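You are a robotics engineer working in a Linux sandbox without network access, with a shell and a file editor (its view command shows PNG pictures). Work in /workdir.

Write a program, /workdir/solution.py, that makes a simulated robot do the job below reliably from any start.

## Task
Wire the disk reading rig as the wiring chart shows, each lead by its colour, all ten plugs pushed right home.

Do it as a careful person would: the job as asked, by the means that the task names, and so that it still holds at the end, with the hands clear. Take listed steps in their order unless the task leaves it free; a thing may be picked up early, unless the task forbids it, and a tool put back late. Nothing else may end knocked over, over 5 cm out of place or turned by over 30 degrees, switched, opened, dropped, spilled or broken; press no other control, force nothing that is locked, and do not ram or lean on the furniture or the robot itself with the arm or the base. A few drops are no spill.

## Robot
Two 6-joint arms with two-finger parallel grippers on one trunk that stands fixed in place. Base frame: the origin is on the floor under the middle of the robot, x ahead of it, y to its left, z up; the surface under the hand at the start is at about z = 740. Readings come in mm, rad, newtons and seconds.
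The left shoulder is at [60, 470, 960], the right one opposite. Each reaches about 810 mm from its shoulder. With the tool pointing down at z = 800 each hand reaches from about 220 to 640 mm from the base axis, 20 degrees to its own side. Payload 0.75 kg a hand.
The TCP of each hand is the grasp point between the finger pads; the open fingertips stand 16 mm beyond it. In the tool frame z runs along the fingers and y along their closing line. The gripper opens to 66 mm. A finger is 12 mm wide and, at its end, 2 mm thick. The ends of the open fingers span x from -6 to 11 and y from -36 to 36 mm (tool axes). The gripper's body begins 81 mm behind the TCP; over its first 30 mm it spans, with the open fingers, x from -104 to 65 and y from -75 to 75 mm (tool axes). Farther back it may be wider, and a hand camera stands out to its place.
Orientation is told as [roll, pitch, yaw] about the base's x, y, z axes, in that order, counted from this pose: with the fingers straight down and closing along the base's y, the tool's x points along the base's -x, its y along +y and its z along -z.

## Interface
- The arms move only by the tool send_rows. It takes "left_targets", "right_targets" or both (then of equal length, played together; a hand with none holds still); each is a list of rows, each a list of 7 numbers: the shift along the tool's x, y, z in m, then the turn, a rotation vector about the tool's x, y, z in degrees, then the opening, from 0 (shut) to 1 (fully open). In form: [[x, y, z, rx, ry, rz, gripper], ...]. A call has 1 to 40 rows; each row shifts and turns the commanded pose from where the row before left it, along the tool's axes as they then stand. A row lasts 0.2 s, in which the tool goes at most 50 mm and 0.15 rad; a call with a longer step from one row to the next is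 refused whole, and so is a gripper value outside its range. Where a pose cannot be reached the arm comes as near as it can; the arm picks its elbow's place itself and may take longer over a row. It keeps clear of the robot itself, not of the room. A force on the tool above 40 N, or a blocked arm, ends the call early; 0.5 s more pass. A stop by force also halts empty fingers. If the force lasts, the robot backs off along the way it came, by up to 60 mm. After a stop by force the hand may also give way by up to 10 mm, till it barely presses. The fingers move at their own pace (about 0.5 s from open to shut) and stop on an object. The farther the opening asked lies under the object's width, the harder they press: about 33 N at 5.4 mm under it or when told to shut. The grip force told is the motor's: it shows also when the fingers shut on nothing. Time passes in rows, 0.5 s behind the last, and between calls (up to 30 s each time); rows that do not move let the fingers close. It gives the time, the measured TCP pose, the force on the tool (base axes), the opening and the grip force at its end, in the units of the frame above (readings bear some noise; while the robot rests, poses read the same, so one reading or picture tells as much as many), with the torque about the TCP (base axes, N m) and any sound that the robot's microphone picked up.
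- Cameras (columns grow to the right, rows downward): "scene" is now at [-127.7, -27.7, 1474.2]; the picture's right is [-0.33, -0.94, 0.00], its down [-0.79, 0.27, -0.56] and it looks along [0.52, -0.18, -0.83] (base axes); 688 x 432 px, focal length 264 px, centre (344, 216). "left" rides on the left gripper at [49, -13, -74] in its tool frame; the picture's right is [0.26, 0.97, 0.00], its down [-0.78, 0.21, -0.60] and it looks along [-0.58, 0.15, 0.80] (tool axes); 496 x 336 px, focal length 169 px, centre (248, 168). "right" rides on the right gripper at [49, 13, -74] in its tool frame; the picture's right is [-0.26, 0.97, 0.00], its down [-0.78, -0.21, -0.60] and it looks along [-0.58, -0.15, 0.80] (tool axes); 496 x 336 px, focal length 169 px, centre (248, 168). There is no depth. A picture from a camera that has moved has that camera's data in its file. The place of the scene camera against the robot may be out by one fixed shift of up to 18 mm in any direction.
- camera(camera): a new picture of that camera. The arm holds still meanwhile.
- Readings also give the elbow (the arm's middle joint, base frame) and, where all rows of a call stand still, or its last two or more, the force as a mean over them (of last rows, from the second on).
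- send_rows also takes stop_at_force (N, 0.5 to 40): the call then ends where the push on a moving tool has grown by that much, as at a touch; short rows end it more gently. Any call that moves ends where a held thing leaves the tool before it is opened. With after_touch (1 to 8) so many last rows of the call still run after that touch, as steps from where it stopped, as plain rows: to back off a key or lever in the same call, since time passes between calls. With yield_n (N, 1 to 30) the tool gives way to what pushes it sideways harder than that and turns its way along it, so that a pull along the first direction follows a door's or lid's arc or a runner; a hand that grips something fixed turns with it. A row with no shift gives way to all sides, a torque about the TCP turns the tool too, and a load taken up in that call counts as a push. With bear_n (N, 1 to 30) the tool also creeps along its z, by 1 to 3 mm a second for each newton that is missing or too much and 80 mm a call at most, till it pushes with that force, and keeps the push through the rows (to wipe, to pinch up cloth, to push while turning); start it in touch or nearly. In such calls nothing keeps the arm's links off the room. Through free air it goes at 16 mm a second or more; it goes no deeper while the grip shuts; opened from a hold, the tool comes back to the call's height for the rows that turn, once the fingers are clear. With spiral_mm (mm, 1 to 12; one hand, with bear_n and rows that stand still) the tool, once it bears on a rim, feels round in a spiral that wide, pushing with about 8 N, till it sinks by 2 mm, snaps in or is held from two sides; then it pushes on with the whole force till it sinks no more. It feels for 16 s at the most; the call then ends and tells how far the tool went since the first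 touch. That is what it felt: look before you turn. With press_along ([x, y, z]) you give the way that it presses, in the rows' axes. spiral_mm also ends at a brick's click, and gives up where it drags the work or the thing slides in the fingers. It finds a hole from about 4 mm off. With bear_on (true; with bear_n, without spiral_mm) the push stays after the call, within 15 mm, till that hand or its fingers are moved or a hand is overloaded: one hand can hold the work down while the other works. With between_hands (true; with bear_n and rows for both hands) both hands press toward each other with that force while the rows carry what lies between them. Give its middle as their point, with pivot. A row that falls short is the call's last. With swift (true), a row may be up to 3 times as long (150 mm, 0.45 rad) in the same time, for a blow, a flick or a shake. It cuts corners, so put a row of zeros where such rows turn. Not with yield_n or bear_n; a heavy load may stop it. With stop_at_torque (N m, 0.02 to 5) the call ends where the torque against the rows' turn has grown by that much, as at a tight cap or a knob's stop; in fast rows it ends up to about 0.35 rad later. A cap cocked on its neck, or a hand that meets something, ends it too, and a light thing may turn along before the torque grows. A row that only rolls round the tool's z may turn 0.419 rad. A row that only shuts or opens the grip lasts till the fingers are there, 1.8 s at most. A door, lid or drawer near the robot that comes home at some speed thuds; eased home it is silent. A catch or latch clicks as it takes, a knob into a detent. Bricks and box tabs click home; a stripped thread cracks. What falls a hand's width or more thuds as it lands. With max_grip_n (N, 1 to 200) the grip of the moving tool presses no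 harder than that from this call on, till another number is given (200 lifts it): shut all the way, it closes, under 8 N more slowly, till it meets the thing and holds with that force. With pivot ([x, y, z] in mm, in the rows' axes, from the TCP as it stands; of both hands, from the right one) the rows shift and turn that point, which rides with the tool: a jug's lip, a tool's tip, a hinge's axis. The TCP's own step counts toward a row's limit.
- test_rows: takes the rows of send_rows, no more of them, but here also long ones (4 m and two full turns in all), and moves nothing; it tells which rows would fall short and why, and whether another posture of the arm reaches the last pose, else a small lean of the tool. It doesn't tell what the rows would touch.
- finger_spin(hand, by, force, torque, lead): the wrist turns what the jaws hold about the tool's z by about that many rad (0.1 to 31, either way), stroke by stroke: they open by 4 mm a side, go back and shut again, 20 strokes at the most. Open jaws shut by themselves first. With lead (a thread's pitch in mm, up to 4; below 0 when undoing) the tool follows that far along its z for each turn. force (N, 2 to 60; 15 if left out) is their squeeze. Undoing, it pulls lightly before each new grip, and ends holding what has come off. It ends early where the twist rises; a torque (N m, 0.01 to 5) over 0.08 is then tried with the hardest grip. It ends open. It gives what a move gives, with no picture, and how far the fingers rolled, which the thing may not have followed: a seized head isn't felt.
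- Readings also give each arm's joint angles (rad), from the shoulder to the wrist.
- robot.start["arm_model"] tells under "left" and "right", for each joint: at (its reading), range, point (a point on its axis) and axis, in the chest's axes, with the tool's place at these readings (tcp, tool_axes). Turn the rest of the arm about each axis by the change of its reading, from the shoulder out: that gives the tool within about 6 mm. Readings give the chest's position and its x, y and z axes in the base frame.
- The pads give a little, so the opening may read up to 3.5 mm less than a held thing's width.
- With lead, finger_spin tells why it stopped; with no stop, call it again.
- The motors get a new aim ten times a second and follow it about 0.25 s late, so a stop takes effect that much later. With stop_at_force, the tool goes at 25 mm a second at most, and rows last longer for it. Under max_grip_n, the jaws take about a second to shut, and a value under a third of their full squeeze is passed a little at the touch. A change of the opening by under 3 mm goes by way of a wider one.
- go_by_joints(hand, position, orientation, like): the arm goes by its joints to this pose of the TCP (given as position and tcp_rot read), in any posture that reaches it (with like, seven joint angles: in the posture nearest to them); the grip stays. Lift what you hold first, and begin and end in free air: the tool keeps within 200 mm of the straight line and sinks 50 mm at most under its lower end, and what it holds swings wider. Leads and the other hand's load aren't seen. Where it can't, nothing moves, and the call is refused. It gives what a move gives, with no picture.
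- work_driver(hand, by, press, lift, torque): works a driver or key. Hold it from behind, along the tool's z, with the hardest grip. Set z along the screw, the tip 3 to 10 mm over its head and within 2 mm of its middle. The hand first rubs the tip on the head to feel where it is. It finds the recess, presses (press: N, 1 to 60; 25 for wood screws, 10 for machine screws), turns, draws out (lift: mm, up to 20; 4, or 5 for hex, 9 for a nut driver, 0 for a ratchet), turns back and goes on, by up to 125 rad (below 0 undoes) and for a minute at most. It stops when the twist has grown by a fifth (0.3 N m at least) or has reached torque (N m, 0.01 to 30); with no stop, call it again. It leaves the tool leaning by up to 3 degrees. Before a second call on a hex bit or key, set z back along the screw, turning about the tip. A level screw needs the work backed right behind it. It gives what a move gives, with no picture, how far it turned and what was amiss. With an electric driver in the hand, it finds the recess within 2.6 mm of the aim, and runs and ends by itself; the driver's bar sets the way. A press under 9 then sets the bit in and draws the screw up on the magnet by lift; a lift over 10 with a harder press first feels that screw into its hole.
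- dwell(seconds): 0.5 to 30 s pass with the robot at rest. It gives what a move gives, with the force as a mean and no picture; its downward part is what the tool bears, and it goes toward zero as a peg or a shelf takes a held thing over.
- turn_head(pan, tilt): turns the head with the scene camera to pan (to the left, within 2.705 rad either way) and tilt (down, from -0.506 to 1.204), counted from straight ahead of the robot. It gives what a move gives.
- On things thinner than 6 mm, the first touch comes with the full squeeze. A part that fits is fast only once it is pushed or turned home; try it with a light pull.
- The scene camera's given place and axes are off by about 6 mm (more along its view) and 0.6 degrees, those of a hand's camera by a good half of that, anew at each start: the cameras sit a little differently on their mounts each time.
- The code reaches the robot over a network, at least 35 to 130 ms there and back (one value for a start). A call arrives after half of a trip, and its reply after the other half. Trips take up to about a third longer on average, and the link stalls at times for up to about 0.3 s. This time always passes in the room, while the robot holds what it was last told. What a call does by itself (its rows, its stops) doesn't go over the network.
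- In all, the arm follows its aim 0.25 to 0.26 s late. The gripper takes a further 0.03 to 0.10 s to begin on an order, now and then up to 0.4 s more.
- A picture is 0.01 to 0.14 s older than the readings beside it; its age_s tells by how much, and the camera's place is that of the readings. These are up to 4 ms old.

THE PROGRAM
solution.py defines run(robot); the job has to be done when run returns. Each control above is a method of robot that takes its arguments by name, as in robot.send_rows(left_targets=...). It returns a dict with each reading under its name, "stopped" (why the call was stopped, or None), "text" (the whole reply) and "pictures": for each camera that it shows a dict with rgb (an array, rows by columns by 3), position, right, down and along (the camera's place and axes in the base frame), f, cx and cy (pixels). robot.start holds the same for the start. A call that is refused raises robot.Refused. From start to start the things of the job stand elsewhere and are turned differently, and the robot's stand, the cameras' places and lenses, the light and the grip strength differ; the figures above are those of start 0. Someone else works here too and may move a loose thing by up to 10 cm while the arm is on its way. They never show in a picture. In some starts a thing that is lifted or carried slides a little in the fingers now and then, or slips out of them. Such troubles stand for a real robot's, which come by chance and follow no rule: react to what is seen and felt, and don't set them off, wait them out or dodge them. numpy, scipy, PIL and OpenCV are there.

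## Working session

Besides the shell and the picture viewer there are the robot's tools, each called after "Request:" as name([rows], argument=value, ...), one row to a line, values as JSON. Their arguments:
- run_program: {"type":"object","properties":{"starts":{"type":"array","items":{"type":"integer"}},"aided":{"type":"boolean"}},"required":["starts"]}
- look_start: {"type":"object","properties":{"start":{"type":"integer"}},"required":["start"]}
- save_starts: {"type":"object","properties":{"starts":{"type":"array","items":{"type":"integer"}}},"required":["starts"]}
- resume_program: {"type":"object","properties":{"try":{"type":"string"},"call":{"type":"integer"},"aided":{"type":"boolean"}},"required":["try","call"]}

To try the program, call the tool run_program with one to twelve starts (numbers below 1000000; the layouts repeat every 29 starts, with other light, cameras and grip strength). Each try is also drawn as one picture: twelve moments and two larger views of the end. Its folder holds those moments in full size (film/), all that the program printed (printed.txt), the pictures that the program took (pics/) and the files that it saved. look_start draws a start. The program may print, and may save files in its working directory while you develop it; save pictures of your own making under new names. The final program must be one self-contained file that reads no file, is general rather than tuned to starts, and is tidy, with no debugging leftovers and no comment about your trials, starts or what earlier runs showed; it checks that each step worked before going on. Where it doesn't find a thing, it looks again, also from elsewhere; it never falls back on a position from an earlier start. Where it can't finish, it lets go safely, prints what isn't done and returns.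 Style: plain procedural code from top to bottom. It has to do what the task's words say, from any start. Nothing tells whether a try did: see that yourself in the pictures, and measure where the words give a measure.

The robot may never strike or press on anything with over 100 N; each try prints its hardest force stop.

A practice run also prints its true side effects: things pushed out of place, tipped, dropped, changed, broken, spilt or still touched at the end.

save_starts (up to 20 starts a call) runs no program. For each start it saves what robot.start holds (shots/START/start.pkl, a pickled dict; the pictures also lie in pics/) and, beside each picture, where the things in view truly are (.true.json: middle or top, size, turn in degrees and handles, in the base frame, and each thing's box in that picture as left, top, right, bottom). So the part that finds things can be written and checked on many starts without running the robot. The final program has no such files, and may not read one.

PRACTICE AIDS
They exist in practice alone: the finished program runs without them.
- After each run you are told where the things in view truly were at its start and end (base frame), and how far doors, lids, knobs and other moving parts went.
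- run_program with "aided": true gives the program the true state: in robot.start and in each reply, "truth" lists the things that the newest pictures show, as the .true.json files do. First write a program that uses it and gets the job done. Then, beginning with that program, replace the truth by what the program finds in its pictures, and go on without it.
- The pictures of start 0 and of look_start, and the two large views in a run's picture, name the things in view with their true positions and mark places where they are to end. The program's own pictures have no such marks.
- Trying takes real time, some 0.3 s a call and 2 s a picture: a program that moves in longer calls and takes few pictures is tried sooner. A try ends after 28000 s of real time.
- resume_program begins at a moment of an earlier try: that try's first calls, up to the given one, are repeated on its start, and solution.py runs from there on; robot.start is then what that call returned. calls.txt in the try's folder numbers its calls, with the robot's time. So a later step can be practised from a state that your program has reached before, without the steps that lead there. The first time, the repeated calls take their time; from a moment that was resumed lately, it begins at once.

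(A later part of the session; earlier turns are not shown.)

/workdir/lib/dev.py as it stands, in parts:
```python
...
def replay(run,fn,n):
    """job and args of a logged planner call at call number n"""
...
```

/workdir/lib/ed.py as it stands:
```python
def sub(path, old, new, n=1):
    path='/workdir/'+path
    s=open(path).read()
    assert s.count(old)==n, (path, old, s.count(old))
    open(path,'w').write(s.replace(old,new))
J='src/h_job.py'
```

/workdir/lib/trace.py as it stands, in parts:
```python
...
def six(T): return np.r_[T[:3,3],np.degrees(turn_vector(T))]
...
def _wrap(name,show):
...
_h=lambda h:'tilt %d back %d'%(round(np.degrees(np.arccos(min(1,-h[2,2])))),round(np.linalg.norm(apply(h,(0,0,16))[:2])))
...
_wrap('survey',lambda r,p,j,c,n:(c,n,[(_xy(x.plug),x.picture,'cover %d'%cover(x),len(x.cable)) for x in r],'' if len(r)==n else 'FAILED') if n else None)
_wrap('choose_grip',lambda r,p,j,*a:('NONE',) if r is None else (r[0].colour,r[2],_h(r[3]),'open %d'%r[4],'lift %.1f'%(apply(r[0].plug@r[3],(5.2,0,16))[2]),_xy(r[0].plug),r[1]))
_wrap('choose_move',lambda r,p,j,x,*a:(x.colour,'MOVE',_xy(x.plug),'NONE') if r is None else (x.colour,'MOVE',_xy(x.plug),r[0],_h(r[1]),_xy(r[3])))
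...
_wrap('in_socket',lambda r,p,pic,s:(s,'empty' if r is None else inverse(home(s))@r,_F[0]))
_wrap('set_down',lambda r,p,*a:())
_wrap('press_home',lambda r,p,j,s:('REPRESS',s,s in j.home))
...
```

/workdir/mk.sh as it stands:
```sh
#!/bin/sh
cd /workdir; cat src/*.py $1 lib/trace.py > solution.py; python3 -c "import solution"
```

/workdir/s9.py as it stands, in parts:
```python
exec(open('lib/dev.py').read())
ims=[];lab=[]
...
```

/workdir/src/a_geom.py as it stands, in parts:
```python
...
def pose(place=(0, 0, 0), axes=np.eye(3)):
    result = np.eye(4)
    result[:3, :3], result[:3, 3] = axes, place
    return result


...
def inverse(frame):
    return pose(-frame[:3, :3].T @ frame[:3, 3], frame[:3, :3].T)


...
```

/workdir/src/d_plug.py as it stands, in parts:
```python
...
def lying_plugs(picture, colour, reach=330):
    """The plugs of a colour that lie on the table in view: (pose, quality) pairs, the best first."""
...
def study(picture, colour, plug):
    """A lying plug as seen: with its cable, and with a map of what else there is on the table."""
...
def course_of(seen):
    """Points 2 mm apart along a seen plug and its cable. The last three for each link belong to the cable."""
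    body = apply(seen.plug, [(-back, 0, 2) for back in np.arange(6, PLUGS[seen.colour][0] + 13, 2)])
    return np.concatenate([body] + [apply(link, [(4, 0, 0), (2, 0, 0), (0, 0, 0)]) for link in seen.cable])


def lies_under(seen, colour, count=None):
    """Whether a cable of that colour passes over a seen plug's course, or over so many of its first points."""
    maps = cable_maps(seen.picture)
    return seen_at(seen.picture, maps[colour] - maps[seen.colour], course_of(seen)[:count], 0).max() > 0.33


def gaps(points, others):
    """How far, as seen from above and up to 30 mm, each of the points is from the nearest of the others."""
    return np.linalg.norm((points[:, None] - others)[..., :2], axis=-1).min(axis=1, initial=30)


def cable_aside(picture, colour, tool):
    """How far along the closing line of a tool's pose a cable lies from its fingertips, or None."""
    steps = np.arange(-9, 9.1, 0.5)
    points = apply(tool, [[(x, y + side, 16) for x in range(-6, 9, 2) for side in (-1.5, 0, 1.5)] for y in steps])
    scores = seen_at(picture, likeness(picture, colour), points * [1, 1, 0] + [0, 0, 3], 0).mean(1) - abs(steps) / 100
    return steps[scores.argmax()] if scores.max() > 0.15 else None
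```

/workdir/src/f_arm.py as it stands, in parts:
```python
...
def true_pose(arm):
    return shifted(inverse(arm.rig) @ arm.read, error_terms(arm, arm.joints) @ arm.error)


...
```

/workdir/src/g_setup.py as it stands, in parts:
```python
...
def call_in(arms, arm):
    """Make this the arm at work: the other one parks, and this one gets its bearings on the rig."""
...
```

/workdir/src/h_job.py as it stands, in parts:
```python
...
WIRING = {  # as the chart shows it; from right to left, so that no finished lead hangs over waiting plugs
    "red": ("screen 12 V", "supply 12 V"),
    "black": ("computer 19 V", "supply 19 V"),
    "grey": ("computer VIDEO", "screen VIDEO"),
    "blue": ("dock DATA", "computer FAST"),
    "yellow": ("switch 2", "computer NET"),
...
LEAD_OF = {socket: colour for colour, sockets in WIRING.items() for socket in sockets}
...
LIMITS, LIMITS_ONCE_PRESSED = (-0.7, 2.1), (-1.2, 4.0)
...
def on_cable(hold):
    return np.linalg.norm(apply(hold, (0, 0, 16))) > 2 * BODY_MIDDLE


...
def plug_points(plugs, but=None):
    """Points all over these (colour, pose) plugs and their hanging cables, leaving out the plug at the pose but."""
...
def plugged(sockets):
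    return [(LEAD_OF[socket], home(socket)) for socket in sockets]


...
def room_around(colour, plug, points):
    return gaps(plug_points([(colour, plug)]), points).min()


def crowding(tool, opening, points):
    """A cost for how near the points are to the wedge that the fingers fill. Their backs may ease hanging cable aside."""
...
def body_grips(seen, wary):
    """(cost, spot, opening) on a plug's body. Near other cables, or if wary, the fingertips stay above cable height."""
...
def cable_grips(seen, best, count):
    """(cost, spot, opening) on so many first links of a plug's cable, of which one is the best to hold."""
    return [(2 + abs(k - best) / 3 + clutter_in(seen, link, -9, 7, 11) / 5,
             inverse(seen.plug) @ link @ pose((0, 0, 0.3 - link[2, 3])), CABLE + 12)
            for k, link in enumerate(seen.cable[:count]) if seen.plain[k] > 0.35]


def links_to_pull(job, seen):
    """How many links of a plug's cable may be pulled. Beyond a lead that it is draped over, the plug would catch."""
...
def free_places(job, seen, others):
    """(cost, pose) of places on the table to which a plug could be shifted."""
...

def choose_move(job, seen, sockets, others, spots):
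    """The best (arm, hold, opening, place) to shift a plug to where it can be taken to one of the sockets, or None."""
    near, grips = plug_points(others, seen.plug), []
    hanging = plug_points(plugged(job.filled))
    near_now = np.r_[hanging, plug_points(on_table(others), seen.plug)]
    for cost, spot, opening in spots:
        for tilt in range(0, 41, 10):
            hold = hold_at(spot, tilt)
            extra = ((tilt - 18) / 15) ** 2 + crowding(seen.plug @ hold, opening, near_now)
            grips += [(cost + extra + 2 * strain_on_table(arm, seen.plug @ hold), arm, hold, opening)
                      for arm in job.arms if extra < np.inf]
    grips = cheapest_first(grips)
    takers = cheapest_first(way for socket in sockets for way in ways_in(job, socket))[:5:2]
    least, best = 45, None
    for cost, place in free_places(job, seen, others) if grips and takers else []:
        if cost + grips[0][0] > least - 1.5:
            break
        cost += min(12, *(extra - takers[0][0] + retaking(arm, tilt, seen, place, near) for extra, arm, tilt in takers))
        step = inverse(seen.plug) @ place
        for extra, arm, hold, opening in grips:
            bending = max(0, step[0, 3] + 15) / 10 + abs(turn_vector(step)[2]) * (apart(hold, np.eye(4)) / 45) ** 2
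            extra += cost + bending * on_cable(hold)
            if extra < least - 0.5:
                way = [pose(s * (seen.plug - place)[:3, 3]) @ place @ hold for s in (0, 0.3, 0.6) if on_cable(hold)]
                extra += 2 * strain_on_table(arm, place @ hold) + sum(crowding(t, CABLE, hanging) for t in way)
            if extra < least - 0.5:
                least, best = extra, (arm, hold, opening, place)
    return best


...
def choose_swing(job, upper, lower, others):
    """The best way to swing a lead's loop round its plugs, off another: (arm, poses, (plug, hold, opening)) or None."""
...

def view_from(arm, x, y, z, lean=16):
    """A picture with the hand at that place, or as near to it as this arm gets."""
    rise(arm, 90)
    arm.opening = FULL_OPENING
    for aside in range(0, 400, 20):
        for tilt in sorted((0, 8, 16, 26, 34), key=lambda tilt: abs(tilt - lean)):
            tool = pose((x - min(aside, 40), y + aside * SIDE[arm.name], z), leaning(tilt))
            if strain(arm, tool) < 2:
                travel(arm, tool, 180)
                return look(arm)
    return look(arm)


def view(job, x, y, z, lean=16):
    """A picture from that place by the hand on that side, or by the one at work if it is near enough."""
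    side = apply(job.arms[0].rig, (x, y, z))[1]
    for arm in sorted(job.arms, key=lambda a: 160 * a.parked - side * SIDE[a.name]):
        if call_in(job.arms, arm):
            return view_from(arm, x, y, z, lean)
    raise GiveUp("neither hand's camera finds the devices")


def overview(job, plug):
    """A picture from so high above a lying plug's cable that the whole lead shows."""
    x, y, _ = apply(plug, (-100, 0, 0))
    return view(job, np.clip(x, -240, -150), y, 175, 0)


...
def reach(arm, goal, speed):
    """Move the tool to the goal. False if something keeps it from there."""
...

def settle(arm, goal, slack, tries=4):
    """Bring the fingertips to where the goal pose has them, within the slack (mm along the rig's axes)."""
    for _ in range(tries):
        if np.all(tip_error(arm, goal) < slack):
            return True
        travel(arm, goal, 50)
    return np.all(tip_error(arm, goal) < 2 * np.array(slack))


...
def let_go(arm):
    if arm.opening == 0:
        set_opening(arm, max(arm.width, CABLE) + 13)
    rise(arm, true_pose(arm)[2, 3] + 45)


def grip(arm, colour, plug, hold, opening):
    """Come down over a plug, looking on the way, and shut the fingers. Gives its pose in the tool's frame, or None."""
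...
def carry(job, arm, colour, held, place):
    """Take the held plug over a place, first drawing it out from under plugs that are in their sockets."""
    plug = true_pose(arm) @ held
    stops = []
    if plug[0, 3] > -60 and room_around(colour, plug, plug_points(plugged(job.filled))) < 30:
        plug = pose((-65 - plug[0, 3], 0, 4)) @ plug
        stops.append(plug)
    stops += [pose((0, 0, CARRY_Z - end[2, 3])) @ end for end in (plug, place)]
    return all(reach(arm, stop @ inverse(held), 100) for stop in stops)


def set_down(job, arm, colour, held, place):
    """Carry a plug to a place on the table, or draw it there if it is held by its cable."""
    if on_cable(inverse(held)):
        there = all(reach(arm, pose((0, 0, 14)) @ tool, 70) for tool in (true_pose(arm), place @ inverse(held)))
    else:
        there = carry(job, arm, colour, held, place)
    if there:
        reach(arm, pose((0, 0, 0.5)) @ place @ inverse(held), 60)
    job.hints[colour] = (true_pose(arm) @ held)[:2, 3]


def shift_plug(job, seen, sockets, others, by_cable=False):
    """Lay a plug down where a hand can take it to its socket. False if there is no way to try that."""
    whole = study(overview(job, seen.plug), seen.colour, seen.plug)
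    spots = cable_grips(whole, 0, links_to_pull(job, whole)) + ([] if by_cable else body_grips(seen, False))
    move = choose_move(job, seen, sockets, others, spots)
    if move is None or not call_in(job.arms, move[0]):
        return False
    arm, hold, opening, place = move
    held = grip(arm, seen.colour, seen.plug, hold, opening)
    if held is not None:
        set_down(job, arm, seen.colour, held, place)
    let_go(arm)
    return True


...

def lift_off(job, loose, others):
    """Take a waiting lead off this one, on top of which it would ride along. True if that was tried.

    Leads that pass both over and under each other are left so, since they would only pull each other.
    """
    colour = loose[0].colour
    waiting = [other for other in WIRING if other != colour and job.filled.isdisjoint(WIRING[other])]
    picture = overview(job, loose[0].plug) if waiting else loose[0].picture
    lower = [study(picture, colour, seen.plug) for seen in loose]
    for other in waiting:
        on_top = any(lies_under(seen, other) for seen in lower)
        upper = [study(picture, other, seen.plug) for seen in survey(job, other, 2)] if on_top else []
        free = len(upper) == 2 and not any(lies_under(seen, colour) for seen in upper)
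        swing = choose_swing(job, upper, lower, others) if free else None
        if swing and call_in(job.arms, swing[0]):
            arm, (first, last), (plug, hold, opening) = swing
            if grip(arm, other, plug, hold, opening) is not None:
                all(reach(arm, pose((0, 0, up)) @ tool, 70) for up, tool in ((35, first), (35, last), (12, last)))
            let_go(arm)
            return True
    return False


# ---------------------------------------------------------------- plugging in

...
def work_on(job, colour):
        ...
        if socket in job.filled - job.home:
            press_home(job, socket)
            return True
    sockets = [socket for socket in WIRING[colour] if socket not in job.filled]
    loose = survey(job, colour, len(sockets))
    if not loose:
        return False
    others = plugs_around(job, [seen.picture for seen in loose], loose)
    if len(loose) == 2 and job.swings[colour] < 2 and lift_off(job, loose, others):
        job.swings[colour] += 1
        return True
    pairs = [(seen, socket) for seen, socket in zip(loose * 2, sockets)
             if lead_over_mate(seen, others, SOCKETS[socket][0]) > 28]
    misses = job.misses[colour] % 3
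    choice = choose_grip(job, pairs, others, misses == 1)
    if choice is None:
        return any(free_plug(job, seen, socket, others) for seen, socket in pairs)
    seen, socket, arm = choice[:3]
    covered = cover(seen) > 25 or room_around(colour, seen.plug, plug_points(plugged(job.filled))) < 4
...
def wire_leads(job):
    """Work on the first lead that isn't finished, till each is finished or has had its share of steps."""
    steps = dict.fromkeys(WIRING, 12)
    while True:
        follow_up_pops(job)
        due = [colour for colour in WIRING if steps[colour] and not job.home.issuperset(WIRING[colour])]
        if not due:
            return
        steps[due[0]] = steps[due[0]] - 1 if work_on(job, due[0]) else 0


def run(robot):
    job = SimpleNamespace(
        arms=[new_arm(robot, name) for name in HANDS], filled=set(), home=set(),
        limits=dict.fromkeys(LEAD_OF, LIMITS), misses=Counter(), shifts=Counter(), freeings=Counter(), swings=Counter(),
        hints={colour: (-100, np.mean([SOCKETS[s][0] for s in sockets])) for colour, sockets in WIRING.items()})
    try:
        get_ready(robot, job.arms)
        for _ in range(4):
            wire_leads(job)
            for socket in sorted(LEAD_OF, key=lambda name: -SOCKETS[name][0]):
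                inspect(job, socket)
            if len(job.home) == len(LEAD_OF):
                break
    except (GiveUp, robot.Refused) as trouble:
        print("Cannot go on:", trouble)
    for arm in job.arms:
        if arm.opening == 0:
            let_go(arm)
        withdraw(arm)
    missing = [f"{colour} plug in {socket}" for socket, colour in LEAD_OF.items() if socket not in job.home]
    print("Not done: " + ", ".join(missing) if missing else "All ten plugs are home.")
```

View /workdir/v/a.png

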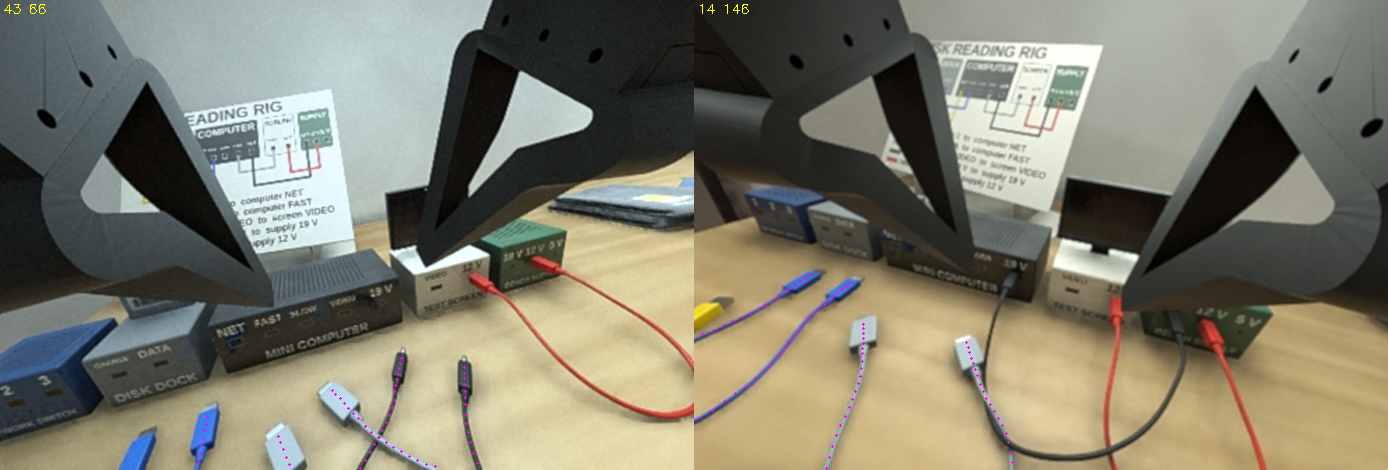

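```bash
cd /workdir && cp -r src old/src_018 && cat > e.py <<'E'
exec(open('lib/ed.py').read())
sub(J,'''def view_from(arm, x, y, z, lean=16):
    """A picture with the hand at that place, or as near to it as this arm gets."""
''','''def view_from(arm, x, y, z, lean=16, back=0):
    """A picture with the hand as near to that place and lean as it gets, and so many mm back for each degree."""
''')
sub(J,'''pose((x - min(aside, 40), y + aside''','''pose((x - min(aside, 40) - back * tilt, y + aside''')
sub(J,'''def view(job, x, y, z, lean=16):''','''def view(job, x, y, z, **how):''')
sub(J,'''view_from(arm, x, y, z, lean)
''','''view_from(arm, x, y, z, **how)
''')
sub(J,'''y, 175, 0)''','''y, 175, lean=0, back=3)''')
sub(J,'''def choose_move(job, seen, sockets, others, spots):
    """The best (arm, hold, opening, place) to shift a plug to where it can be taken to one of the sockets, or None."""''',
'''def choose_move(job, seen, sockets, others, spots, places):
    """The best (arm, hold, opening, place) to shift a plug to where it can be taken to one of the sockets, or None."""''')
sub(J,'''for cost, place in free_places(job, seen, others) if grips and takers else []:''','''for cost, place in places if grips and takers else []:''')
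sub(J,'''            extra += cost + bending * on_cable(hold)
''','''            extra += cost + (bending if on_cable(hold) else crowding(place @ hold, opening, near_now))
''')
sub(J,'''def shift_plug(job, seen, sockets, others, by_cable=False):
    """Lay a plug down where a hand can take it to its socket. False if there is no way to try that."""
    whole = study(overview(job, seen.plug), seen.colour, seen.plug)
    spots = cable_grips(whole, 0, links_to_pull(job, whole)) + ([] if by_cable else body_grips(seen, False))
    move = choose_move(job, seen, sockets, others, spots)
    if move is None or not call_in(job.arms, move[0]):
        return False
    arm, hold, opening, place = move
    held = grip(arm, seen.colour, seen.plug, hold, opening)
    if held is not None:
        set_down(job, arm, seen.colour, held, place)
    let_go(arm)
    return True
''','''def make_move(job, seen, move):
    if move is None or not call_in(job.arms, move[0]):
        return False
    arm, hold, opening, place = move
    held = grip(arm, seen.colour, seen.plug, hold, opening)
    if held is not None:
        set_down(job, arm, seen.colour, held, place)
    let_go(arm)
    return True


def shift_plug(job, seen, sockets, others, by_cable=False):
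    """Lay a plug down where a hand can take it to its socket. False if there is no way to try that."""
    whole = study(overview(job, seen.plug), seen.colour, seen.plug)
    spots = cable_grips(whole, 0, links_to_pull(job, whole)) + ([] if by_cable else body_grips(seen, False))
    return make_move(job, seen, choose_move(job, seen, sockets, others, spots, free_places(job, seen, others)))
''')
s=open(J).read()
a=s.index('def lift_off(');b=s.index('# ---------------------------------------------------------------- plugging in')
s=s[:a]+'''def swing_off(job, upper, lower, others):
    """Lift a lead's loop off another, on top of which it would ride along. False if there is no way to try that."""
    swing = choose_swing(job, upper, lower, others)
    if swing is None or not call_in(job.arms, swing[0]):
        return False
    arm, (first, last), (plug, hold, opening) = swing
    if grip(arm, upper[0].colour, plug, hold, opening) is not None:
        reach_all(arm, [pose((0, 0, up)) @ tool for up, tool in ((35, first), (35, last), (12, last))], 70)
    let_go(arm)
    return True


def untwist(job, crossing, right, lower, others):
    """Lay a plug that has crossed over a lead's left strand back into its loop, or first widen that to the right.

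    False if there is no way to try either.
    """
    strands = [np.r_[[seen.plug[:3, 3] * [0, 1, 1]], course_of(seen)] for seen in lower]
    loop = np.r_[strands[0], strands[1][::-1]]
    others = others + plugged(WIRING[right.colour][:1])
    near = np.r_[loop, plug_points(others, crossing.plug)]
    inside = [(cost, place) for cost, place in free_places(job, crossing, others)
              if encloses(loop, place[:3, 3]) and room_around(crossing.colour, place, near) > 15]
    wider = [(cost, place) for cost, place in free_places(job, right, others) if 50 < (right.plug - place)[1, 3] < 95]
    for seen, places in ((crossing, inside), (right, wider)):
        move = choose_move(job, seen, WIRING[seen.colour][1:], others, body_grips(seen, False), places)
        if make_move(job, seen, move):
            return True
    return False


def untangle(job, loose, others):
    """Part this lead from a waiting one that lies across it. True if that was tried."""
    colour = loose[0].colour
    waiting = [other for other in WIRING if other != colour and job.filled.isdisjoint(WIRING[other])]
    picture = overview(job, loose[0].plug) if waiting else loose[0].picture
    lower = [study(picture, colour, seen.plug) for seen in loose]
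    for other in waiting:
        found = survey(job, other, 2) if any(lies_under(seen, other) for seen in lower) else []
        if len(found) == 2:
            upper = [study(picture, other, seen.plug) for seen in found]
            if not any(lies_under(seen, colour) for seen in upper):
                return swing_off(job, upper, lower, others)
            meeting = np.flatnonzero(gaps(course_of(upper[1]), course_of(lower[0])) < 1.5)
            if len(meeting) and not lies_under(upper[1], colour, meeting[0] + 8):
                return untwist(job, found[1], loose[1], lower, others)
    return False


'''+s[b:]
open(J,'w').write(s)
sub(J,'''    if len(loose) == 2 and job.swings[colour] < 2 and lift_off(job, loose, others):
        job.swings[colour] += 1
''','''    if len(loose) == 2 and job.partings[colour] < 4 and untangle(job, loose, others):
        job.partings[colour] += 1
''')
sub(J,'''        limits=dict.fromkeys(LEAD_OF, LIMITS), misses=Counter(), shifts=Counter(), freeings=Counter(), swings=Counter(),
''','''        limits=dict.fromkeys(LEAD_OF, LIMITS),
        misses=Counter(), shifts=Counter(), freeings=Counter(), partings=Counter(),
''')
sub(J,'steps = dict.fromkeys(WIRING, 12)','steps = dict.fromkeys(WIRING, 14)')
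sub(J,'''def settle(arm, goal''','''def reach_all(arm, goals, speed):
    return all(reach(arm, goal, speed) for goal in goals)


def settle(arm, goal''')
sub(J,'''    return all(reach(arm, stop @ inverse(held), 100) for stop in stops)''','''    return reach_all(arm, [stop @ inverse(held) for stop in stops], 100)''')
sub(J,'''there = all(reach(arm, pose((0, 0, 14)) @ tool, 70) for tool in (true_pose(arm), place @ inverse(held)))''','''there = reach_all(arm, [pose((0, 0, 14)) @ tool for tool in (true_pose(arm), place @ inverse(held))], 70)''')
sub('src/d_plug.py','''def cable_aside(''','''def encloses(loop, point):
    return cv2.pointPolygonTest(loop[:, :2].astype(np.float32), point[:2].tolist(), False) > 0


def cable_aside(''')
sub('lib/trace.py',"_wrap('set_down'","_wrap('untwist',lambda r,p,*a:('MOVE',r))\n_wrap('set_down'")
E
python3 e.py && ./mk.sh && cat > s10.py <<'E'
exec(open('lib/dev.py').read())
np.set_printoptions(precision=0)
def make_move(job,seen,move):
    print('  move',seen.colour,six(seen.plug),move and (move[0].name,_h(move[1]),six(move[3])));return False
for run,n,ov,c in (('018_start14',76,74,'black'),('018_start15',68,66,'black'),('018_start43',98,96,'black'),('018_start15',371,367,'blue')):
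    job,(pairs,others,w),P=replay(run,'choose_grip',n)
    overview=lambda *a:P[ov]
    survey=lambda job,col,k:sorted([study(P[ov],col,T) for T,q in lying_plugs(P[ov],col)[:2]],key=lambda s:-s.plug[1,3])
    loose=sorted([study(P[ov],col,T) for col,T in others if col==c],key=lambda s:-s.plug[1,3])
    t=time.time();print(run,untangle(job,loose,others),time.time()-t)
E
python3 s10.py
```

```text
  move grey [-57.   1.   6.  -0.  -0.  30.] ('left', '20/15', array([-135.,  -44.,    6.,    0.,    0.,    0.]))
  move black [ -78. -133.    6.   -0.    1.  -37.] ('left', '30/15', array([-160., -193.,    6.,    0.,    0.,  -20.]))
018_start14 False 3.9099912643432617
  move grey [-77. -10.   6.  -0.  -0.  20.] ('right', '20/15', array([-135.,  -70.,    6.,    0.,    0.,    0.]))
  move black [ -46. -110.    6.   -0.    0.   -8.] ('right', '20/15', array([ -90., -170.,    6.,    0.,    0.,    0.]))
018_start15 False 4.033099412918091
  move grey [-62.  29.   6.   0.  -0.  14.] None
  move black [ -87. -130.    6.   -0.    0.  -38.] ('left', '30/15', array([-160., -190.,    6.,    0.,    0.,  -20.]))
018_start43 False 3.92852520942688
  move yellow [-86. 213.   6.   0.   0.  11.] ('left', '20/15', array([-160.,  168.,    6.,    0.,    0.,   11.]))
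  move blue [-59. 119.   5.   0.   0.  -4.] ('left', '20/15', array([-90.,  59.,   5.,   0.,   0.,   0.]))
018_start15 False 3.9085516929626465
```

```bash
cd /workdir && cat > e.py <<'E'
exec(open('lib/ed.py').read())
sub(J,'''    inside = [(cost, place) for cost, place in free_places(job, crossing, others)
              if encloses(loop, place[:3, 3]) and room_around(crossing.colour, place, near) > 15]
''','''    inside = [(cost, place) for cost, place in free_places(job, crossing, others) if (crossing.plug - place)[0, 3] < 40
              and encloses(loop, place[:3, 3]) and room_around(crossing.colour, place, near) > 15]
''')
E
python3 e.py && ./mk.sh && python3 s10.py
```

```text
  move grey [-57.   1.   6.  -0.  -0.  30.] None
  move black [ -78. -133.    6.   -0.    1.  -37.] ('left', '30/15', array([-160., -193.,    6.,    0.,    0.,  -20.]))
018_start14 False 3.849841594696045
  move grey [-77. -10.   6.  -0.  -0.  20.] None
  move black [ -46. -110.    6.   -0.    0.   -8.] ('right', '20/15', array([ -90., -170.,    6.,    0.,    0.,    0.]))
018_start15 False 3.7126240730285645
  move grey [-62.  29.   6.   0.  -0.  14.] None
  move black [ -87. -130.    6.   -0.    0.  -38.] ('left', '30/15', array([-160., -190.,    6.,    0.,    0.,  -20.]))
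018_start43 False 3.527279853820801
  move yellow [-86. 213.   6.   0.   0.  11.] None
  move blue [-59. 119.   5.   0.   0.  -4.] ('left', '20/15', array([-90.,  59.,   5.,   0.,   0.,   0.]))
018_start15 False 3.7264583110809326
```

Request:
run_program(starts=[14,43,15,44,30,31,34,35,38,42,76,65])

```text
start 14: the program ran to its end; ended at 599 s after 422 calls; force stops 2, the hardest at 40 N; side effects: none; picture: runs/019_start14/film.png
truly, at the start (base frame, mm): yellow network lead middle [309.0, 260.0, 744.0]; yellow network plug middle [395.0, 323.0, 746.0], turned -66.0 degrees; yellow network plug middle [417.0, 274.0, 747.0], turned -69.0 degrees; blue data lead middle [388.0, 209.0, 743.0]; blue data plug middle [486.0, 246.0, 745.0], turned -84.0 degrees; blue data plug middle [492.0, 194.0, 745.0], turned -84.0 degrees; grey video lead middle [374.0, 53.0, 743.0]; grey video plug middle [450.0, 125.0, 746.0], turned -66.0 degrees; grey video plug middle [475.0, 78.0, 746.0], turned -58.0 degrees; black power lead middle [391.0, 42.0, 744.0]; black power plug middle [490.0, 9.0, 746.0], turned -124.0 degrees; black power plug middle [460.0, -41.0, 746.0], turned -127.0 degrees; red power lead middle [367.0, -176.0, 743.0]; red power plug middle [462.0, -130.0, 746.0], turned -78.0 degrees; red power plug middle [472.0, -180.0, 746.0], turned -78.0 degrees
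truly, at the end (base frame, mm): yellow network lead middle [445.0, 268.0, 765.0]; yellow network plug middle [538.0, 368.0, 780.0], turned -90.0 degrees; yellow network plug middle [539.0, 170.0, 780.0], turned -90.0 degrees; blue data lead middle [437.0, 188.0, 760.0]; blue data plug middle [536.0, 244.0, 780.0], turned -90.0 degrees; blue data plug middle [536.0, 132.0, 780.0], turned -90.0 degrees; grey video lead middle [437.0, -9.0, 760.0]; grey video plug middle [535.0, 49.0, 780.0], turned -90.0 degrees; grey video plug middle [535.0, -68.0, 780.0], turned -90.0 degrees; black power lead middle [443.0, -86.0, 764.0]; black power plug middle [537.0, 3.0, 780.0], turned -90.0 degrees; black power plug middle [537.0, -178.0, 780.0], turned -90.0 degrees; red power lead middle [437.0, -165.0, 761.0]; red power plug middle [537.0, -118.0, 780.0], turned -90.0 degrees; red power plug middle [537.0, -212.0, 780.0], turned -90.0 degrees; pink t-shirt middle [427.0, -606.0, 768.0], its own corners (two of the hem, then the upper outer ends) [[364.0, -588.0, 742.0], [393.0, -675.0, 742.0], [423.0, -702.0, 741.0], [383.0, -524.0, 741.0]], the middle of its top edge [527.0, -627.0, 742.0], 20% lying open
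All ten plugs are home.

start 43: the program ran to its end; ended at 614 s after 405 calls; force stops 0; side effects: none; picture: runs/019_start43/film.png
truly, at the start (base frame, mm): yellow network lead middle [309.0, 260.0, 744.0]; yellow network plug middle [395.0, 323.0, 746.0], turned -66.0 degrees; yellow network plug middle [417.0, 274.0, 747.0], turned -69.0 degrees; blue data lead middle [388.0, 209.0, 743.0]; blue data plug middle [486.0, 246.0, 745.0], turned -84.0 degrees; blue data plug middle [492.0, 194.0, 745.0], turned -84.0 degrees; grey video lead middle [374.0, 53.0, 743.0]; grey video plug middle [450.0, 125.0, 746.0], turned -66.0 degrees; grey video plug middle [475.0, 78.0, 746.0], turned -58.0 degrees; black power lead middle [391.0, 42.0, 744.0]; black power plug middle [490.0, 9.0, 746.0], turned -124.0 degrees; black power plug middle [460.0, -41.0, 746.0], turned -127.0 degrees; red power lead middle [367.0, -176.0, 743.0]; red power plug middle [462.0, -130.0, 746.0], turned -78.0 degrees; red power plug middle [472.0, -180.0, 746.0], turned -78.0 degrees
truly, at the end (base frame, mm): yellow network lead middle [445.0, 268.0, 765.0]; yellow network plug middle [539.0, 368.0, 780.0], turned -90.0 degrees; yellow network plug middle [539.0, 170.0, 780.0], turned -90.0 degrees; blue data lead middle [437.0, 188.0, 760.0]; blue data plug middle [536.0, 244.0, 780.0], turned -90.0 degrees; blue data plug middle [536.0, 132.0, 780.0], turned -90.0 degrees; grey video lead middle [437.0, -8.0, 760.0]; grey video plug middle [535.0, 49.0, 779.0], turned -90.0 degrees; grey video plug middle [535.0, -68.0, 781.0], turned -90.0 degrees; black power lead middle [442.0, -85.0, 765.0]; black power plug middle [537.0, 3.0, 780.0],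 turned -90.0 degrees; black power plug middle [537.0, -178.0, 780.0], turned -90.0 degrees; red power lead middle [437.0, -165.0, 760.0]; red power plug middle [537.0, -118.0, 780.0], turned -90.0 degrees; red power plug middle [537.0, -212.0, 780.0], turned -90.0 degrees; pink t-shirt middle [427.0, -606.0, 768.0], its own corners (two of the hem, then the upper outer ends) [[364.0, -588.0, 742.0], [393.0, -675.0, 742.0], [423.0, -702.0, 741.0], [383.0, -524.0, 741.0]], the middle of its top edge [527.0, -627.0, 742.0], 20% lying open
All ten plugs are home.

start 15: the program ran to its end; ended at 651 s after 446 calls; force stops 0; side effects: none; picture: runs/019_start15/film.png
truly, at the start (base frame, mm): yellow network lead middle [299.0, 206.0, 744.0]; yellow network plug middle [401.0, 246.0, 746.0], turned -83.0 degrees; yellow network plug middle [403.0, 196.0, 747.0], turned -80.0 degrees; blue data lead middle [326.0, 136.0, 744.0]; blue data plug middle [429.0, 157.0, 745.0], turned -93.0 degrees; blue data plug middle [427.0, 105.0, 745.0], turned -94.0 degrees; grey video lead middle [299.0, -43.0, 743.0]; grey video plug middle [384.0, 18.0, 746.0], turned -69.0 degrees; grey video plug middle [403.0, -30.0, 746.0], turned -69.0 degrees; black power lead middle [343.0, -84.0, 744.0]; black power plug middle [448.0, -72.0, 746.0], turned -98.0 degrees; black power plug middle [441.0, -124.0, 746.0], turned -98.0 degrees; red power lead middle [329.0, -297.0, 743.0]; red power plug middle [417.0, -239.0, 746.0], turned -71.0 degrees; red power plug middle [434.0, -288.0, 746.0], turned -71.0 degrees
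truly, at the end (base frame, mm): yellow network lead middle [395.0, 169.0, 764.0]; yellow network plug middle [488.0, 268.0, 780.0], turned -90.0 degrees; yellow network plug middle [489.0, 70.0, 780.0], turned -90.0 degrees; blue data lead middle [387.0, 88.0, 760.0]; blue data plug middle [485.0, 144.0, 780.0], turned -90.0 degrees; blue data plug middle [486.0, 32.0, 780.0], turned -90.0 degrees; grey video lead middle [387.0, -109.0, 761.0]; grey video plug middle [486.0, -51.0, 780.0], turned -90.0 degrees; grey video plug middle [485.0, -168.0, 780.0], turned -90.0 degrees; black power lead middle [392.0, -188.0, 765.0]; black power plug middle [487.0, -97.0, 780.0], turned -89.0 degrees; black power plug middle [487.0, -278.0, 780.0], turned -90.0 degrees; red power lead middle [387.0, -265.0, 762.0]; red power plug middle [487.0, -218.0, 780.0], turned -90.0 degrees; red power plug middle [487.0, -312.0, 780.0], turned -90.0 degrees
All ten plugs are home.

start 44: the program ran to its end; ended at 595 s after 421 calls; force stops 0; side effects: none; picture: runs/019_start44/film.png
truly, at the start (base frame, mm): yellow network lead middle [299.0, 206.0, 744.0]; yellow network plug middle [401.0, 246.0, 746.0], turned -83.0 degrees; yellow network plug middle [402.0, 196.0, 747.0], turned -80.0 degrees; blue data lead middle [326.0, 136.0, 744.0]; blue data plug middle [429.0, 157.0, 745.0], turned -93.0 degrees; blue data plug middle [427.0, 105.0, 745.0], turned -94.0 degrees; grey video lead middle [299.0, -43.0, 743.0]; grey video plug middle [384.0, 18.0, 746.0], turned -69.0 degrees; grey video plug middle [403.0, -30.0, 746.0], turned -69.0 degrees; black power lead middle [343.0, -84.0, 744.0]; black power plug middle [448.0, -72.0,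 746.0], turned -98.0 degrees; black power plug middle [441.0, -123.0, 746.0], turned -98.0 degrees; red power lead middle [329.0, -297.0, 743.0]; red power plug middle [417.0, -239.0, 746.0], turned -71.0 degrees; red power plug middle [434.0, -288.0, 746.0], turned -71.0 degrees
truly, at the end (base frame, mm): yellow network lead middle [396.0, 170.0, 762.0]; yellow network plug middle [488.0, 268.0, 780.0], turned -90.0 degrees; yellow network plug middle [488.0, 70.0, 781.0], turned -90.0 degrees; blue data lead middle [386.0, 88.0, 763.0]; blue data plug middle [485.0, 144.0, 780.0], turned -90.0 degrees; blue data plug middle [486.0, 32.0, 780.0], turned -90.0 degrees; grey video lead middle [387.0, -109.0, 760.0]; grey video plug middle [485.0, -51.0, 779.0], turned -90.0 degrees; grey video plug middle [485.0, -168.0, 780.0], turned -90.0 degrees; black power lead middle [393.0, -188.0, 765.0]; black power plug middle [487.0, -97.0, 780.0], turned -90.0 degrees; black power plug middle [487.0, -278.0, 780.0], turned -90.0 degrees; red power lead middle [387.0, -265.0, 761.0]; red power plug middle [487.0, -218.0, 780.0], turned -90.0 degrees; red power plug middle [487.0, -312.0, 780.0], turned -90.0 degrees
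All ten plugs are home.

start 30: the program ran to its end; ended at 413 s after 313 calls; force stops 0; side effects: none; picture: runs/019_start30/film.png
truly, at the start (base frame, mm): yellow network lead middle [280.0, 178.0, 743.0]; yellow network plug middle [364.0, 244.0, 746.0], turned -66.0 degrees; yellow network plug middle [385.0, 197.0, 746.0], turned -66.0 degrees; blue data lead middle [347.0, 90.0, 743.0]; blue data plug middle [444.0, 130.0, 745.0], turned -82.0 degrees; blue data plug middle [451.0, 79.0, 745.0], turned -82.0 degrees; grey video lead middle [347.0, -59.0, 743.0]; grey video plug middle [434.0, -1.0, 746.0], turned -71.0 degrees; grey video plug middle [451.0, -50.0, 746.0], turned -71.0 degrees; black power lead middle [287.0, -171.0, 743.0]; black power plug middle [384.0, -131.0, 746.0], turned -79.0 degrees; black power plug middle [392.0, -182.0, 746.0], turned -84.0 degrees; red power lead middle [297.0, -274.0, 743.0]; red power plug middle [397.0, -249.0, 746.0], turned -87.0 degrees; red power plug middle [400.0, -301.0, 746.0], turned -93.0 degrees
truly, at the end (base frame, mm): yellow network lead middle [395.0, 170.0, 765.0]; yellow network plug middle [488.0, 268.0, 780.0], turned -90.0 degrees; yellow network plug middle [489.0, 70.0, 780.0], turned -90.0 degrees; blue data lead middle [387.0, 88.0, 761.0]; blue data plug middle [485.0, 144.0, 780.0], turned -90.0 degrees; blue data plug middle [485.0, 32.0, 780.0], turned -90.0 degrees; grey video lead middle [386.0, -110.0, 763.0]; grey video plug middle [486.0, -51.0, 780.0], turned -90.0 degrees; grey video plug middle [486.0, -168.0, 780.0], turned -90.0 degrees; black power lead middle [393.0, -188.0, 764.0]; black power plug middle [487.0, -97.0,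 780.0], turned -90.0 degrees; black power plug middle [487.0, -278.0, 780.0], turned -90.0 degrees; red power lead middle [387.0, -264.0, 760.0]; red power plug middle [487.0, -218.0, 780.0], turned -90.0 degrees; red power plug middle [487.0, -312.0, 780.0], turned -90.0 degrees
All ten plugs are home.

start 31: the program ran to its end; ended at 485 s after 328 calls; force stops 0; side effects: none; picture: runs/019_start31/film.png
truly, at the start (base frame, mm): yellow network lead middle [366.0, 300.0, 743.0]; yellow network plug middle [471.0, 278.0, 746.0], turned -116.0 degrees; yellow network plug middle [448.0, 231.0, 746.0], turned -116.0 degrees; blue data lead middle [367.0, 81.0, 743.0]; blue data plug middle [469.0, 105.0, 745.0], turned -91.0 degrees; blue data plug middle [468.0, 53.0, 745.0], turned -91.0 degrees; grey video lead middle [357.0, -63.0, 744.0]; grey video plug middle [464.0, -29.0, 746.0], turned -87.0 degrees; grey video plug middle [453.0, -75.0, 746.0], turned -79.0 degrees; black power lead middle [352.0, -151.0, 745.0]; black power plug middle [449.0, -116.0, 746.0], turned -87.0 degrees; black power plug middle [458.0, -172.0, 746.0], turned -86.0 degrees; red power lead middle [391.0, -304.0, 743.0]; red power plug middle [468.0, -231.0, 746.0], turned -61.0 degrees; red power plug middle [493.0, -277.0, 746.0], turned -61.0 degrees
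truly, at the end (base frame, mm): yellow network lead middle [445.0, 169.0, 765.0]; yellow network plug middle [538.0, 268.0, 780.0], turned -90.0 degrees; yellow network plug middle [538.0, 70.0, 780.0], turned -90.0 degrees; blue data lead middle [437.0, 88.0, 760.0]; blue data plug middle [535.0, 144.0, 780.0], turned -90.0 degrees; blue data plug middle [535.0, 32.0, 780.0], turned -90.0 degrees; grey video lead middle [437.0, -109.0, 760.0]; grey video plug middle [535.0, -51.0, 780.0], turned -90.0 degrees; grey video plug middle [536.0, -168.0, 780.0], turned -90.0 degrees; black power lead middle [443.0, -187.0, 765.0]; black power plug middle [537.0, -97.0, 780.0], turned -90.0 degrees; black power plug middle [537.0, -278.0, 780.0], turned -91.0 degrees; red power lead middle [437.0, -265.0, 761.0]; red power plug middle [537.0, -218.0, 780.0], turned -90.0 degrees; red power plug middle [537.0, -312.0, 780.0], turned -90.0 degrees
All ten plugs are home.

start 34: the program ran to its end; ended at 417 s after 307 calls; force stops 0; side effects: none; picture: runs/019_start34/film.png
truly, at the start (base frame, mm): yellow network lead middle [337.0, 210.0, 743.0]; yellow network plug middle [424.0, 273.0, 746.0], turned -68.0 degrees; yellow network plug middle [443.0, 225.0, 746.0], turned -67.0 degrees; blue data lead middle [287.0, 124.0, 744.0]; blue data plug middle [383.0, 162.0, 745.0], turned -81.0 degrees; blue data plug middle [392.0, 111.0, 745.0], turned -87.0 degrees; grey video lead middle [318.0, -23.0, 744.0]; grey video plug middle [397.0, 47.0, 746.0], turned -63.0 degrees; grey video plug middle [421.0, 1.0, 746.0], turned -62.0 degrees; black power lead middle [294.0, -88.0, 743.0]; black power plug middle [399.0, -78.0, 746.0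], turned -99.0 degrees; black power plug middle [392.0, -130.0, 746.0], turned -99.0 degrees; red power lead middle [265.0, -184.0, 743.0]; red power plug middle [369.0, -166.0, 746.0], turned -95.0 degrees; red power plug middle [365.0, -218.0, 746.0], turned -95.0 degrees
truly, at the end (base frame, mm): yellow network lead middle [395.0, 220.0, 765.0]; yellow network plug middle [488.0, 318.0, 780.0], turned -90.0 degrees; yellow network plug middle [488.0, 120.0, 780.0], turned -90.0 degrees; blue data lead middle [387.0, 138.0, 760.0]; blue data plug middle [485.0, 194.0, 780.0], turned -90.0 degrees; blue data plug middle [485.0, 82.0, 780.0], turned -90.0 degrees; grey video lead middle [390.0, -72.0, 764.0]; grey video plug middle [485.0, -1.0, 780.0], turned -90.0 degrees; grey video plug middle [486.0, -118.0, 780.0], turned -90.0 degrees; black power lead middle [403.0, -152.0, 763.0]; black power plug middle [487.0, -47.0, 780.0], turned -88.0 degrees; black power plug middle [487.0, -228.0, 780.0], turned -90.0 degrees; red power lead middle [387.0, -214.0, 760.0]; red power plug middle [487.0, -168.0, 780.0], turned -90.0 degrees; red power plug middle [487.0, -262.0, 780.0], turned -90.0 degrees; pink t-shirt middle [377.0, -656.0, 768.0], its own corners (two of the hem, then the upper outer ends) [[314.0, -638.0, 742.0], [343.0, -725.0, 742.0], [373.0, -752.0, 741.0], [333.0, -573.0, 741.0]], the middle of its top edge [477.0, -676.0, 742.0], 20% lying open
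All ten plugs are home.

start 35: the program ran to its end; ended at 421 s after 287 calls; force stops 0; side effects: none; picture: runs/019_start35/film.png
truly, at the start (base frame, mm): yellow network lead middle [253.0, 152.0, 743.0]; yellow network plug middle [337.0, 218.0, 746.0], turned -66.0 degrees; yellow network plug middle [358.0, 171.0, 746.0], turned -66.0 degrees; blue data lead middle [311.0, 130.0, 746.0]; blue data plug middle [417.0, 119.0, 745.0], turned -110.0 degrees; blue data plug middle [400.0, 70.0, 745.0], turned -110.0 degrees; grey video lead middle [310.0, -54.0, 743.0]; grey video plug middle [393.0, 8.0, 746.0], turned -69.0 degrees; grey video plug middle [415.0, -39.0, 746.0], turned -67.0 degrees; black power lead middle [267.0, -159.0, 743.0]; black power plug middle [360.0, -116.0, 746.0], turned -78.0 degrees; black power plug middle [369.0, -146.0, 746.0], turned -73.0 degrees; red power lead middle [305.0, -333.0, 743.0]; red power plug middle [392.0, -274.0, 746.0], turned -70.0 degrees; red power plug middle [410.0, -322.0, 746.0], turned -70.0 degrees
truly, at the end (base frame, mm): yellow network lead middle [395.0, 169.0, 768.0]; yellow network plug middle [489.0, 268.0, 780.0], turned -90.0 degrees; yellow network plug middle [489.0, 70.0, 780.0], turned -90.0 degrees; blue data lead middle [386.0, 88.0, 763.0]; blue data plug middle [486.0, 144.0, 780.0], turned -90.0 degrees; blue data plug middle [485.0, 32.0, 780.0], turned -90.0 degrees; grey video lead middle [386.0, -110.0, 763.0]; grey video plug middle [485.0, -51.0, 780.0], turned -90.0 degrees; grey video plug middle [485.0, -168.0, 780.0], turned -90.0 degrees; black power lead middle [393.0, -187.0, 765.0]; black power plug middle [487.0, -97.0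, 780.0], turned -90.0 degrees; black power plug middle [487.0, -278.0, 780.0], turned -90.0 degrees; red power lead middle [387.0, -264.0, 760.0]; red power plug middle [486.0, -218.0, 780.0], turned -90.0 degrees; red power plug middle [487.0, -312.0, 779.0], turned -90.0 degrees
All ten plugs are home.

start 38: the program ran to its end; ended at 547 s after 388 calls; force stops 0; side effects: none; picture: runs/019_start38/film.png
truly, at the start (base frame, mm): yellow network lead middle [262.0, 276.0, 743.0]; yellow network plug middle [365.0, 306.0, 746.0], turned -88.0 degrees; yellow network plug middle [367.0, 254.0, 746.0], turned -88.0 degrees; blue data lead middle [276.0, 129.0, 743.0]; blue data plug middle [375.0, 164.0, 745.0], turned -85.0 degrees; blue data plug middle [380.0, 112.0, 745.0], turned -85.0 degrees; grey video lead middle [355.0, 128.0, 747.0]; grey video plug middle [461.0, 112.0, 746.0], turned -113.0 degrees; grey video plug middle [440.0, 64.0, 746.0], turned -113.0 degrees; black power lead middle [355.0, -4.0, 743.0]; black power plug middle [457.0, 24.0, 746.0], turned -89.0 degrees; black power plug middle [458.0, -28.0, 746.0], turned -89.0 degrees; red power lead middle [346.0, -245.0, 743.0]; red power plug middle [451.0, -245.0, 746.0], turned -104.0 degrees; red power plug middle [438.0, -295.0, 746.0], turned -104.0 degrees
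truly, at the end (base frame, mm): yellow network lead middle [395.0, 219.0, 765.0]; yellow network plug middle [489.0, 318.0, 780.0], turned -90.0 degrees; yellow network plug middle [489.0, 120.0, 780.0], turned -90.0 degrees; blue data lead middle [387.0, 138.0, 761.0]; blue data plug middle [485.0, 194.0, 780.0], turned -90.0 degrees; blue data plug middle [485.0, 82.0, 780.0], turned -90.0 degrees; grey video lead middle [385.0, -59.0, 765.0]; grey video plug middle [485.0, -1.0, 780.0], turned -90.0 degrees; grey video plug middle [485.0, -118.0, 780.0], turned -90.0 degrees; black power lead middle [393.0, -138.0, 764.0]; black power plug middle [487.0, -47.0, 780.0], turned -89.0 degrees; black power plug middle [487.0, -228.0, 780.0], turned -90.0 degrees; red power lead middle [387.0, -215.0, 761.0]; red power plug middle [487.0, -168.0, 780.0], turned -90.0 degrees; red power plug middle [487.0, -262.0, 780.0], turned -90.0 degrees; pink t-shirt middle [377.0, -656.0, 768.0], its own corners (two of the hem, then the upper outer ends) [[314.0, -638.0, 742.0], [343.0, -725.0, 742.0], [373.0, -752.0, 741.0], [333.0, -574.0, 741.0]], the middle of its top edge [477.0, -677.0, 742.0], 20% lying open
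All ten plugs are home.

start 42: the program ran to its end; ended at 482 s after 337 calls; force stops 0; side effects: none; picture: runs/019_start42/film.png
truly, at the start (base frame, mm): yellow network lead middle [339.0, 288.0, 743.0]; yellow network plug middle [444.0, 302.0, 746.0], turned -97.0 degrees; yellow network plug middle [439.0, 250.0, 746.0], turned -95.0 degrees; blue data lead middle [328.0, 192.0, 743.0]; blue data plug middle [433.0, 190.0, 745.0], turned -104.0 degrees; blue data plug middle [421.0, 143.0, 745.0], turned -108.0 degrees; grey video lead middle [292.0, 33.0, 743.0]; grey video plug middle [397.0, 37.0, 746.0], turned -102.0 degrees; grey video plug middle [386.0, -13.0, 746.0], turned -102.0 degrees; black power lead middle [354.0, -114.0, 743.0]; black power plug middle [458.0, -98.0, 746.0], turned -96.0 degrees; black power plug middle [453.0, -150.0, 746.0], turned -96.0 degrees; red power lead middle [318.0, -286.0, 743.0]; red power plug middle [409.0, -233.0, 746.0], turned -74.0 degrees; red power plug middle [423.0, -283.0, 746.0], turned -74.0 degrees
truly, at the end (base frame, mm): yellow network lead middle [395.0, 220.0, 765.0]; yellow network plug middle [489.0, 318.0, 780.0], turned -90.0 degrees; yellow network plug middle [489.0, 120.0, 780.0], turned -90.0 degrees; blue data lead middle [387.0, 138.0, 761.0]; blue data plug middle [485.0, 194.0, 780.0], turned -90.0 degrees; blue data plug middle [485.0, 82.0, 780.0], turned -90.0 degrees; grey video lead middle [386.0, -60.0, 764.0]; grey video plug middle [486.0, -1.0, 780.0], turned -90.0 degrees; grey video plug middle [485.0, -118.0, 780.0], turned -90.0 degrees; black power lead middle [393.0, -137.0, 765.0]; black power plug middle [487.0, -47.0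, 780.0], turned -90.0 degrees; black power plug middle [487.0, -228.0, 780.0], turned -90.0 degrees; red power lead middle [387.0, -214.0, 760.0]; red power plug middle [487.0, -168.0, 780.0], turned -90.0 degrees; red power plug middle [486.0, -262.0, 779.0], turned -91.0 degrees; pink t-shirt middle [377.0, -656.0, 768.0], its own corners (two of the hem, then the upper outer ends) [[314.0, -638.0, 742.0], [343.0, -725.0, 742.0], [373.0, -752.0, 741.0], [333.0, -574.0, 741.0]], the middle of its top edge [477.0, -677.0, 742.0], 20% lying open
All ten plugs are home.

start 76: the program ran to its end; ended at 656 s after 482 calls; force stops 0; side effects: none; picture: runs/019_start76/film.png
truly, at the start (base frame, mm): yellow network lead middle [372.0, 306.0, 743.0]; yellow network plug middle [478.0, 322.0, 746.0], turned -95.0 degrees; yellow network plug middle [473.0, 270.0, 746.0], turned -95.0 degrees; blue data lead middle [373.0, 145.0, 744.0]; blue data plug middle [466.0, 201.0, 745.0], turned -74.0 degrees; blue data plug middle [473.0, 150.0, 745.0], turned -72.0 degrees; grey video lead middle [385.0, 118.0, 743.0]; grey video plug middle [489.0, 99.0, 746.0], turned -114.0 degrees; grey video plug middle [467.0, 52.0, 746.0], turned -115.0 degrees; black power lead middle [349.0, -38.0, 745.0]; black power plug middle [436.0, 2.0, 746.0], turned -89.0 degrees; black power plug middle [437.0, -50.0, 746.0], turned -89.0 degrees; red power lead middle [273.0, -109.0, 740.0]; red power plug middle [368.0, -64.0, 746.0], turned -79.0 degrees; red power plug middle [378.0, -115.0, 746.0], turned -79.0 degrees
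truly, at the end (base frame, mm): yellow network lead middle [445.0, 269.0, 766.0]; yellow network plug middle [539.0, 368.0, 780.0], turned -90.0 degrees; yellow network plug middle [538.0, 170.0, 780.0], turned -90.0 degrees; blue data lead middle [437.0, 188.0, 760.0]; blue data plug middle [535.0, 244.0, 780.0], turned -90.0 degrees; blue data plug middle [535.0, 132.0, 779.0], turned -90.0 degrees; grey video lead middle [437.0, -9.0, 763.0]; grey video plug middle [535.0, 49.0, 780.0], turned -90.0 degrees; grey video plug middle [535.0, -68.0, 780.0], turned -90.0 degrees; black power lead middle [452.0, -56.0, 754.0]; black power plug middle [537.0, 3.0, 780.0], turned -90.0 degrees; black power plug middle [522.0, -152.0, 746.0], turned -165.0 degrees; red power lead middle [437.0, -165.0, 760.0]; red power plug middle [536.0, -118.0, 779.0], turned -90.0 degrees; red power plug middle [537.0, -212.0, 780.0], turned -90.0 degrees; pink t-shirt middle [427.0, -606.0, 768.0], its own corners (two of the hem, then the upper outer ends) [[364.0, -588.0, 742.0], [393.0, -675.0, 742.0], [423.0, -702.0, 741.0], [383.0, -524.0, 741.0]], the middle of its top edge [527.0, -627.0, 742.0], 20% lying open
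Not done: black plug in computer 19 V, black plug in supply 19 V

start 65: the program ran to its end; ended at 771 s after 532 calls; force stops 0; side effects: none; picture: runs/019_start65/film.png
truly, at the start (base frame, mm): yellow network lead middle [350.0, 179.0, 744.0]; yellow network plug middle [459.0, 210.0, 746.0], turned -87.0 degrees; yellow network plug middle [449.0, 153.0, 747.0], turned -88.0 degrees; blue data lead middle [363.0, 98.0, 744.0]; blue data plug middle [461.0, 111.0, 745.0], turned -99.0 degrees; blue data plug middle [466.0, 62.0, 745.0], turned -98.0 degrees; grey video lead middle [363.0, -94.0, 743.0]; grey video plug middle [435.0, -18.0, 746.0], turned -58.0 degrees; grey video plug middle [463.0, -62.0, 746.0], turned -58.0 degrees; black power lead middle [354.0, -192.0, 744.0]; black power plug middle [455.0, -157.0, 746.0], turned -84.0 degrees; black power plug middle [457.0, -208.0, 746.0], turned -86.0 degrees; red power lead middle [383.0, -264.0, 743.0]; red power plug middle [489.0, -256.0, 746.0], turned -99.0 degrees; red power plug middle [479.0, -307.0, 746.0], turned -100.0 degrees
truly, at the end (base frame, mm): yellow network lead middle [445.0, 169.0, 765.0]; yellow network plug middle [539.0, 268.0, 780.0], turned -90.0 degrees; yellow network plug middle [538.0, 70.0, 780.0], turned -90.0 degrees; blue data lead middle [437.0, 88.0, 761.0]; blue data plug middle [536.0, 144.0, 780.0], turned -90.0 degrees; blue data plug middle [535.0, 32.0, 780.0], turned -90.0 degrees; grey video lead middle [437.0, -109.0, 762.0]; grey video plug middle [535.0, -51.0, 780.0], turned -90.0 degrees; grey video plug middle [535.0, -168.0, 780.0], turned -90.0 degrees; black power lead middle [461.0, -185.0, 774.0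]; black power plug middle [537.0, -97.0, 780.0], turned 91.0 degrees; black power plug middle [536.0, -278.0, 780.0], turned 89.0 degrees; red power lead middle [437.0, -265.0, 761.0]; red power plug middle [537.0, -218.0, 780.0], turned -90.0 degrees; red power plug middle [537.0, -312.0, 780.0], turned -90.0 degrees
All ten plugs are home.
```

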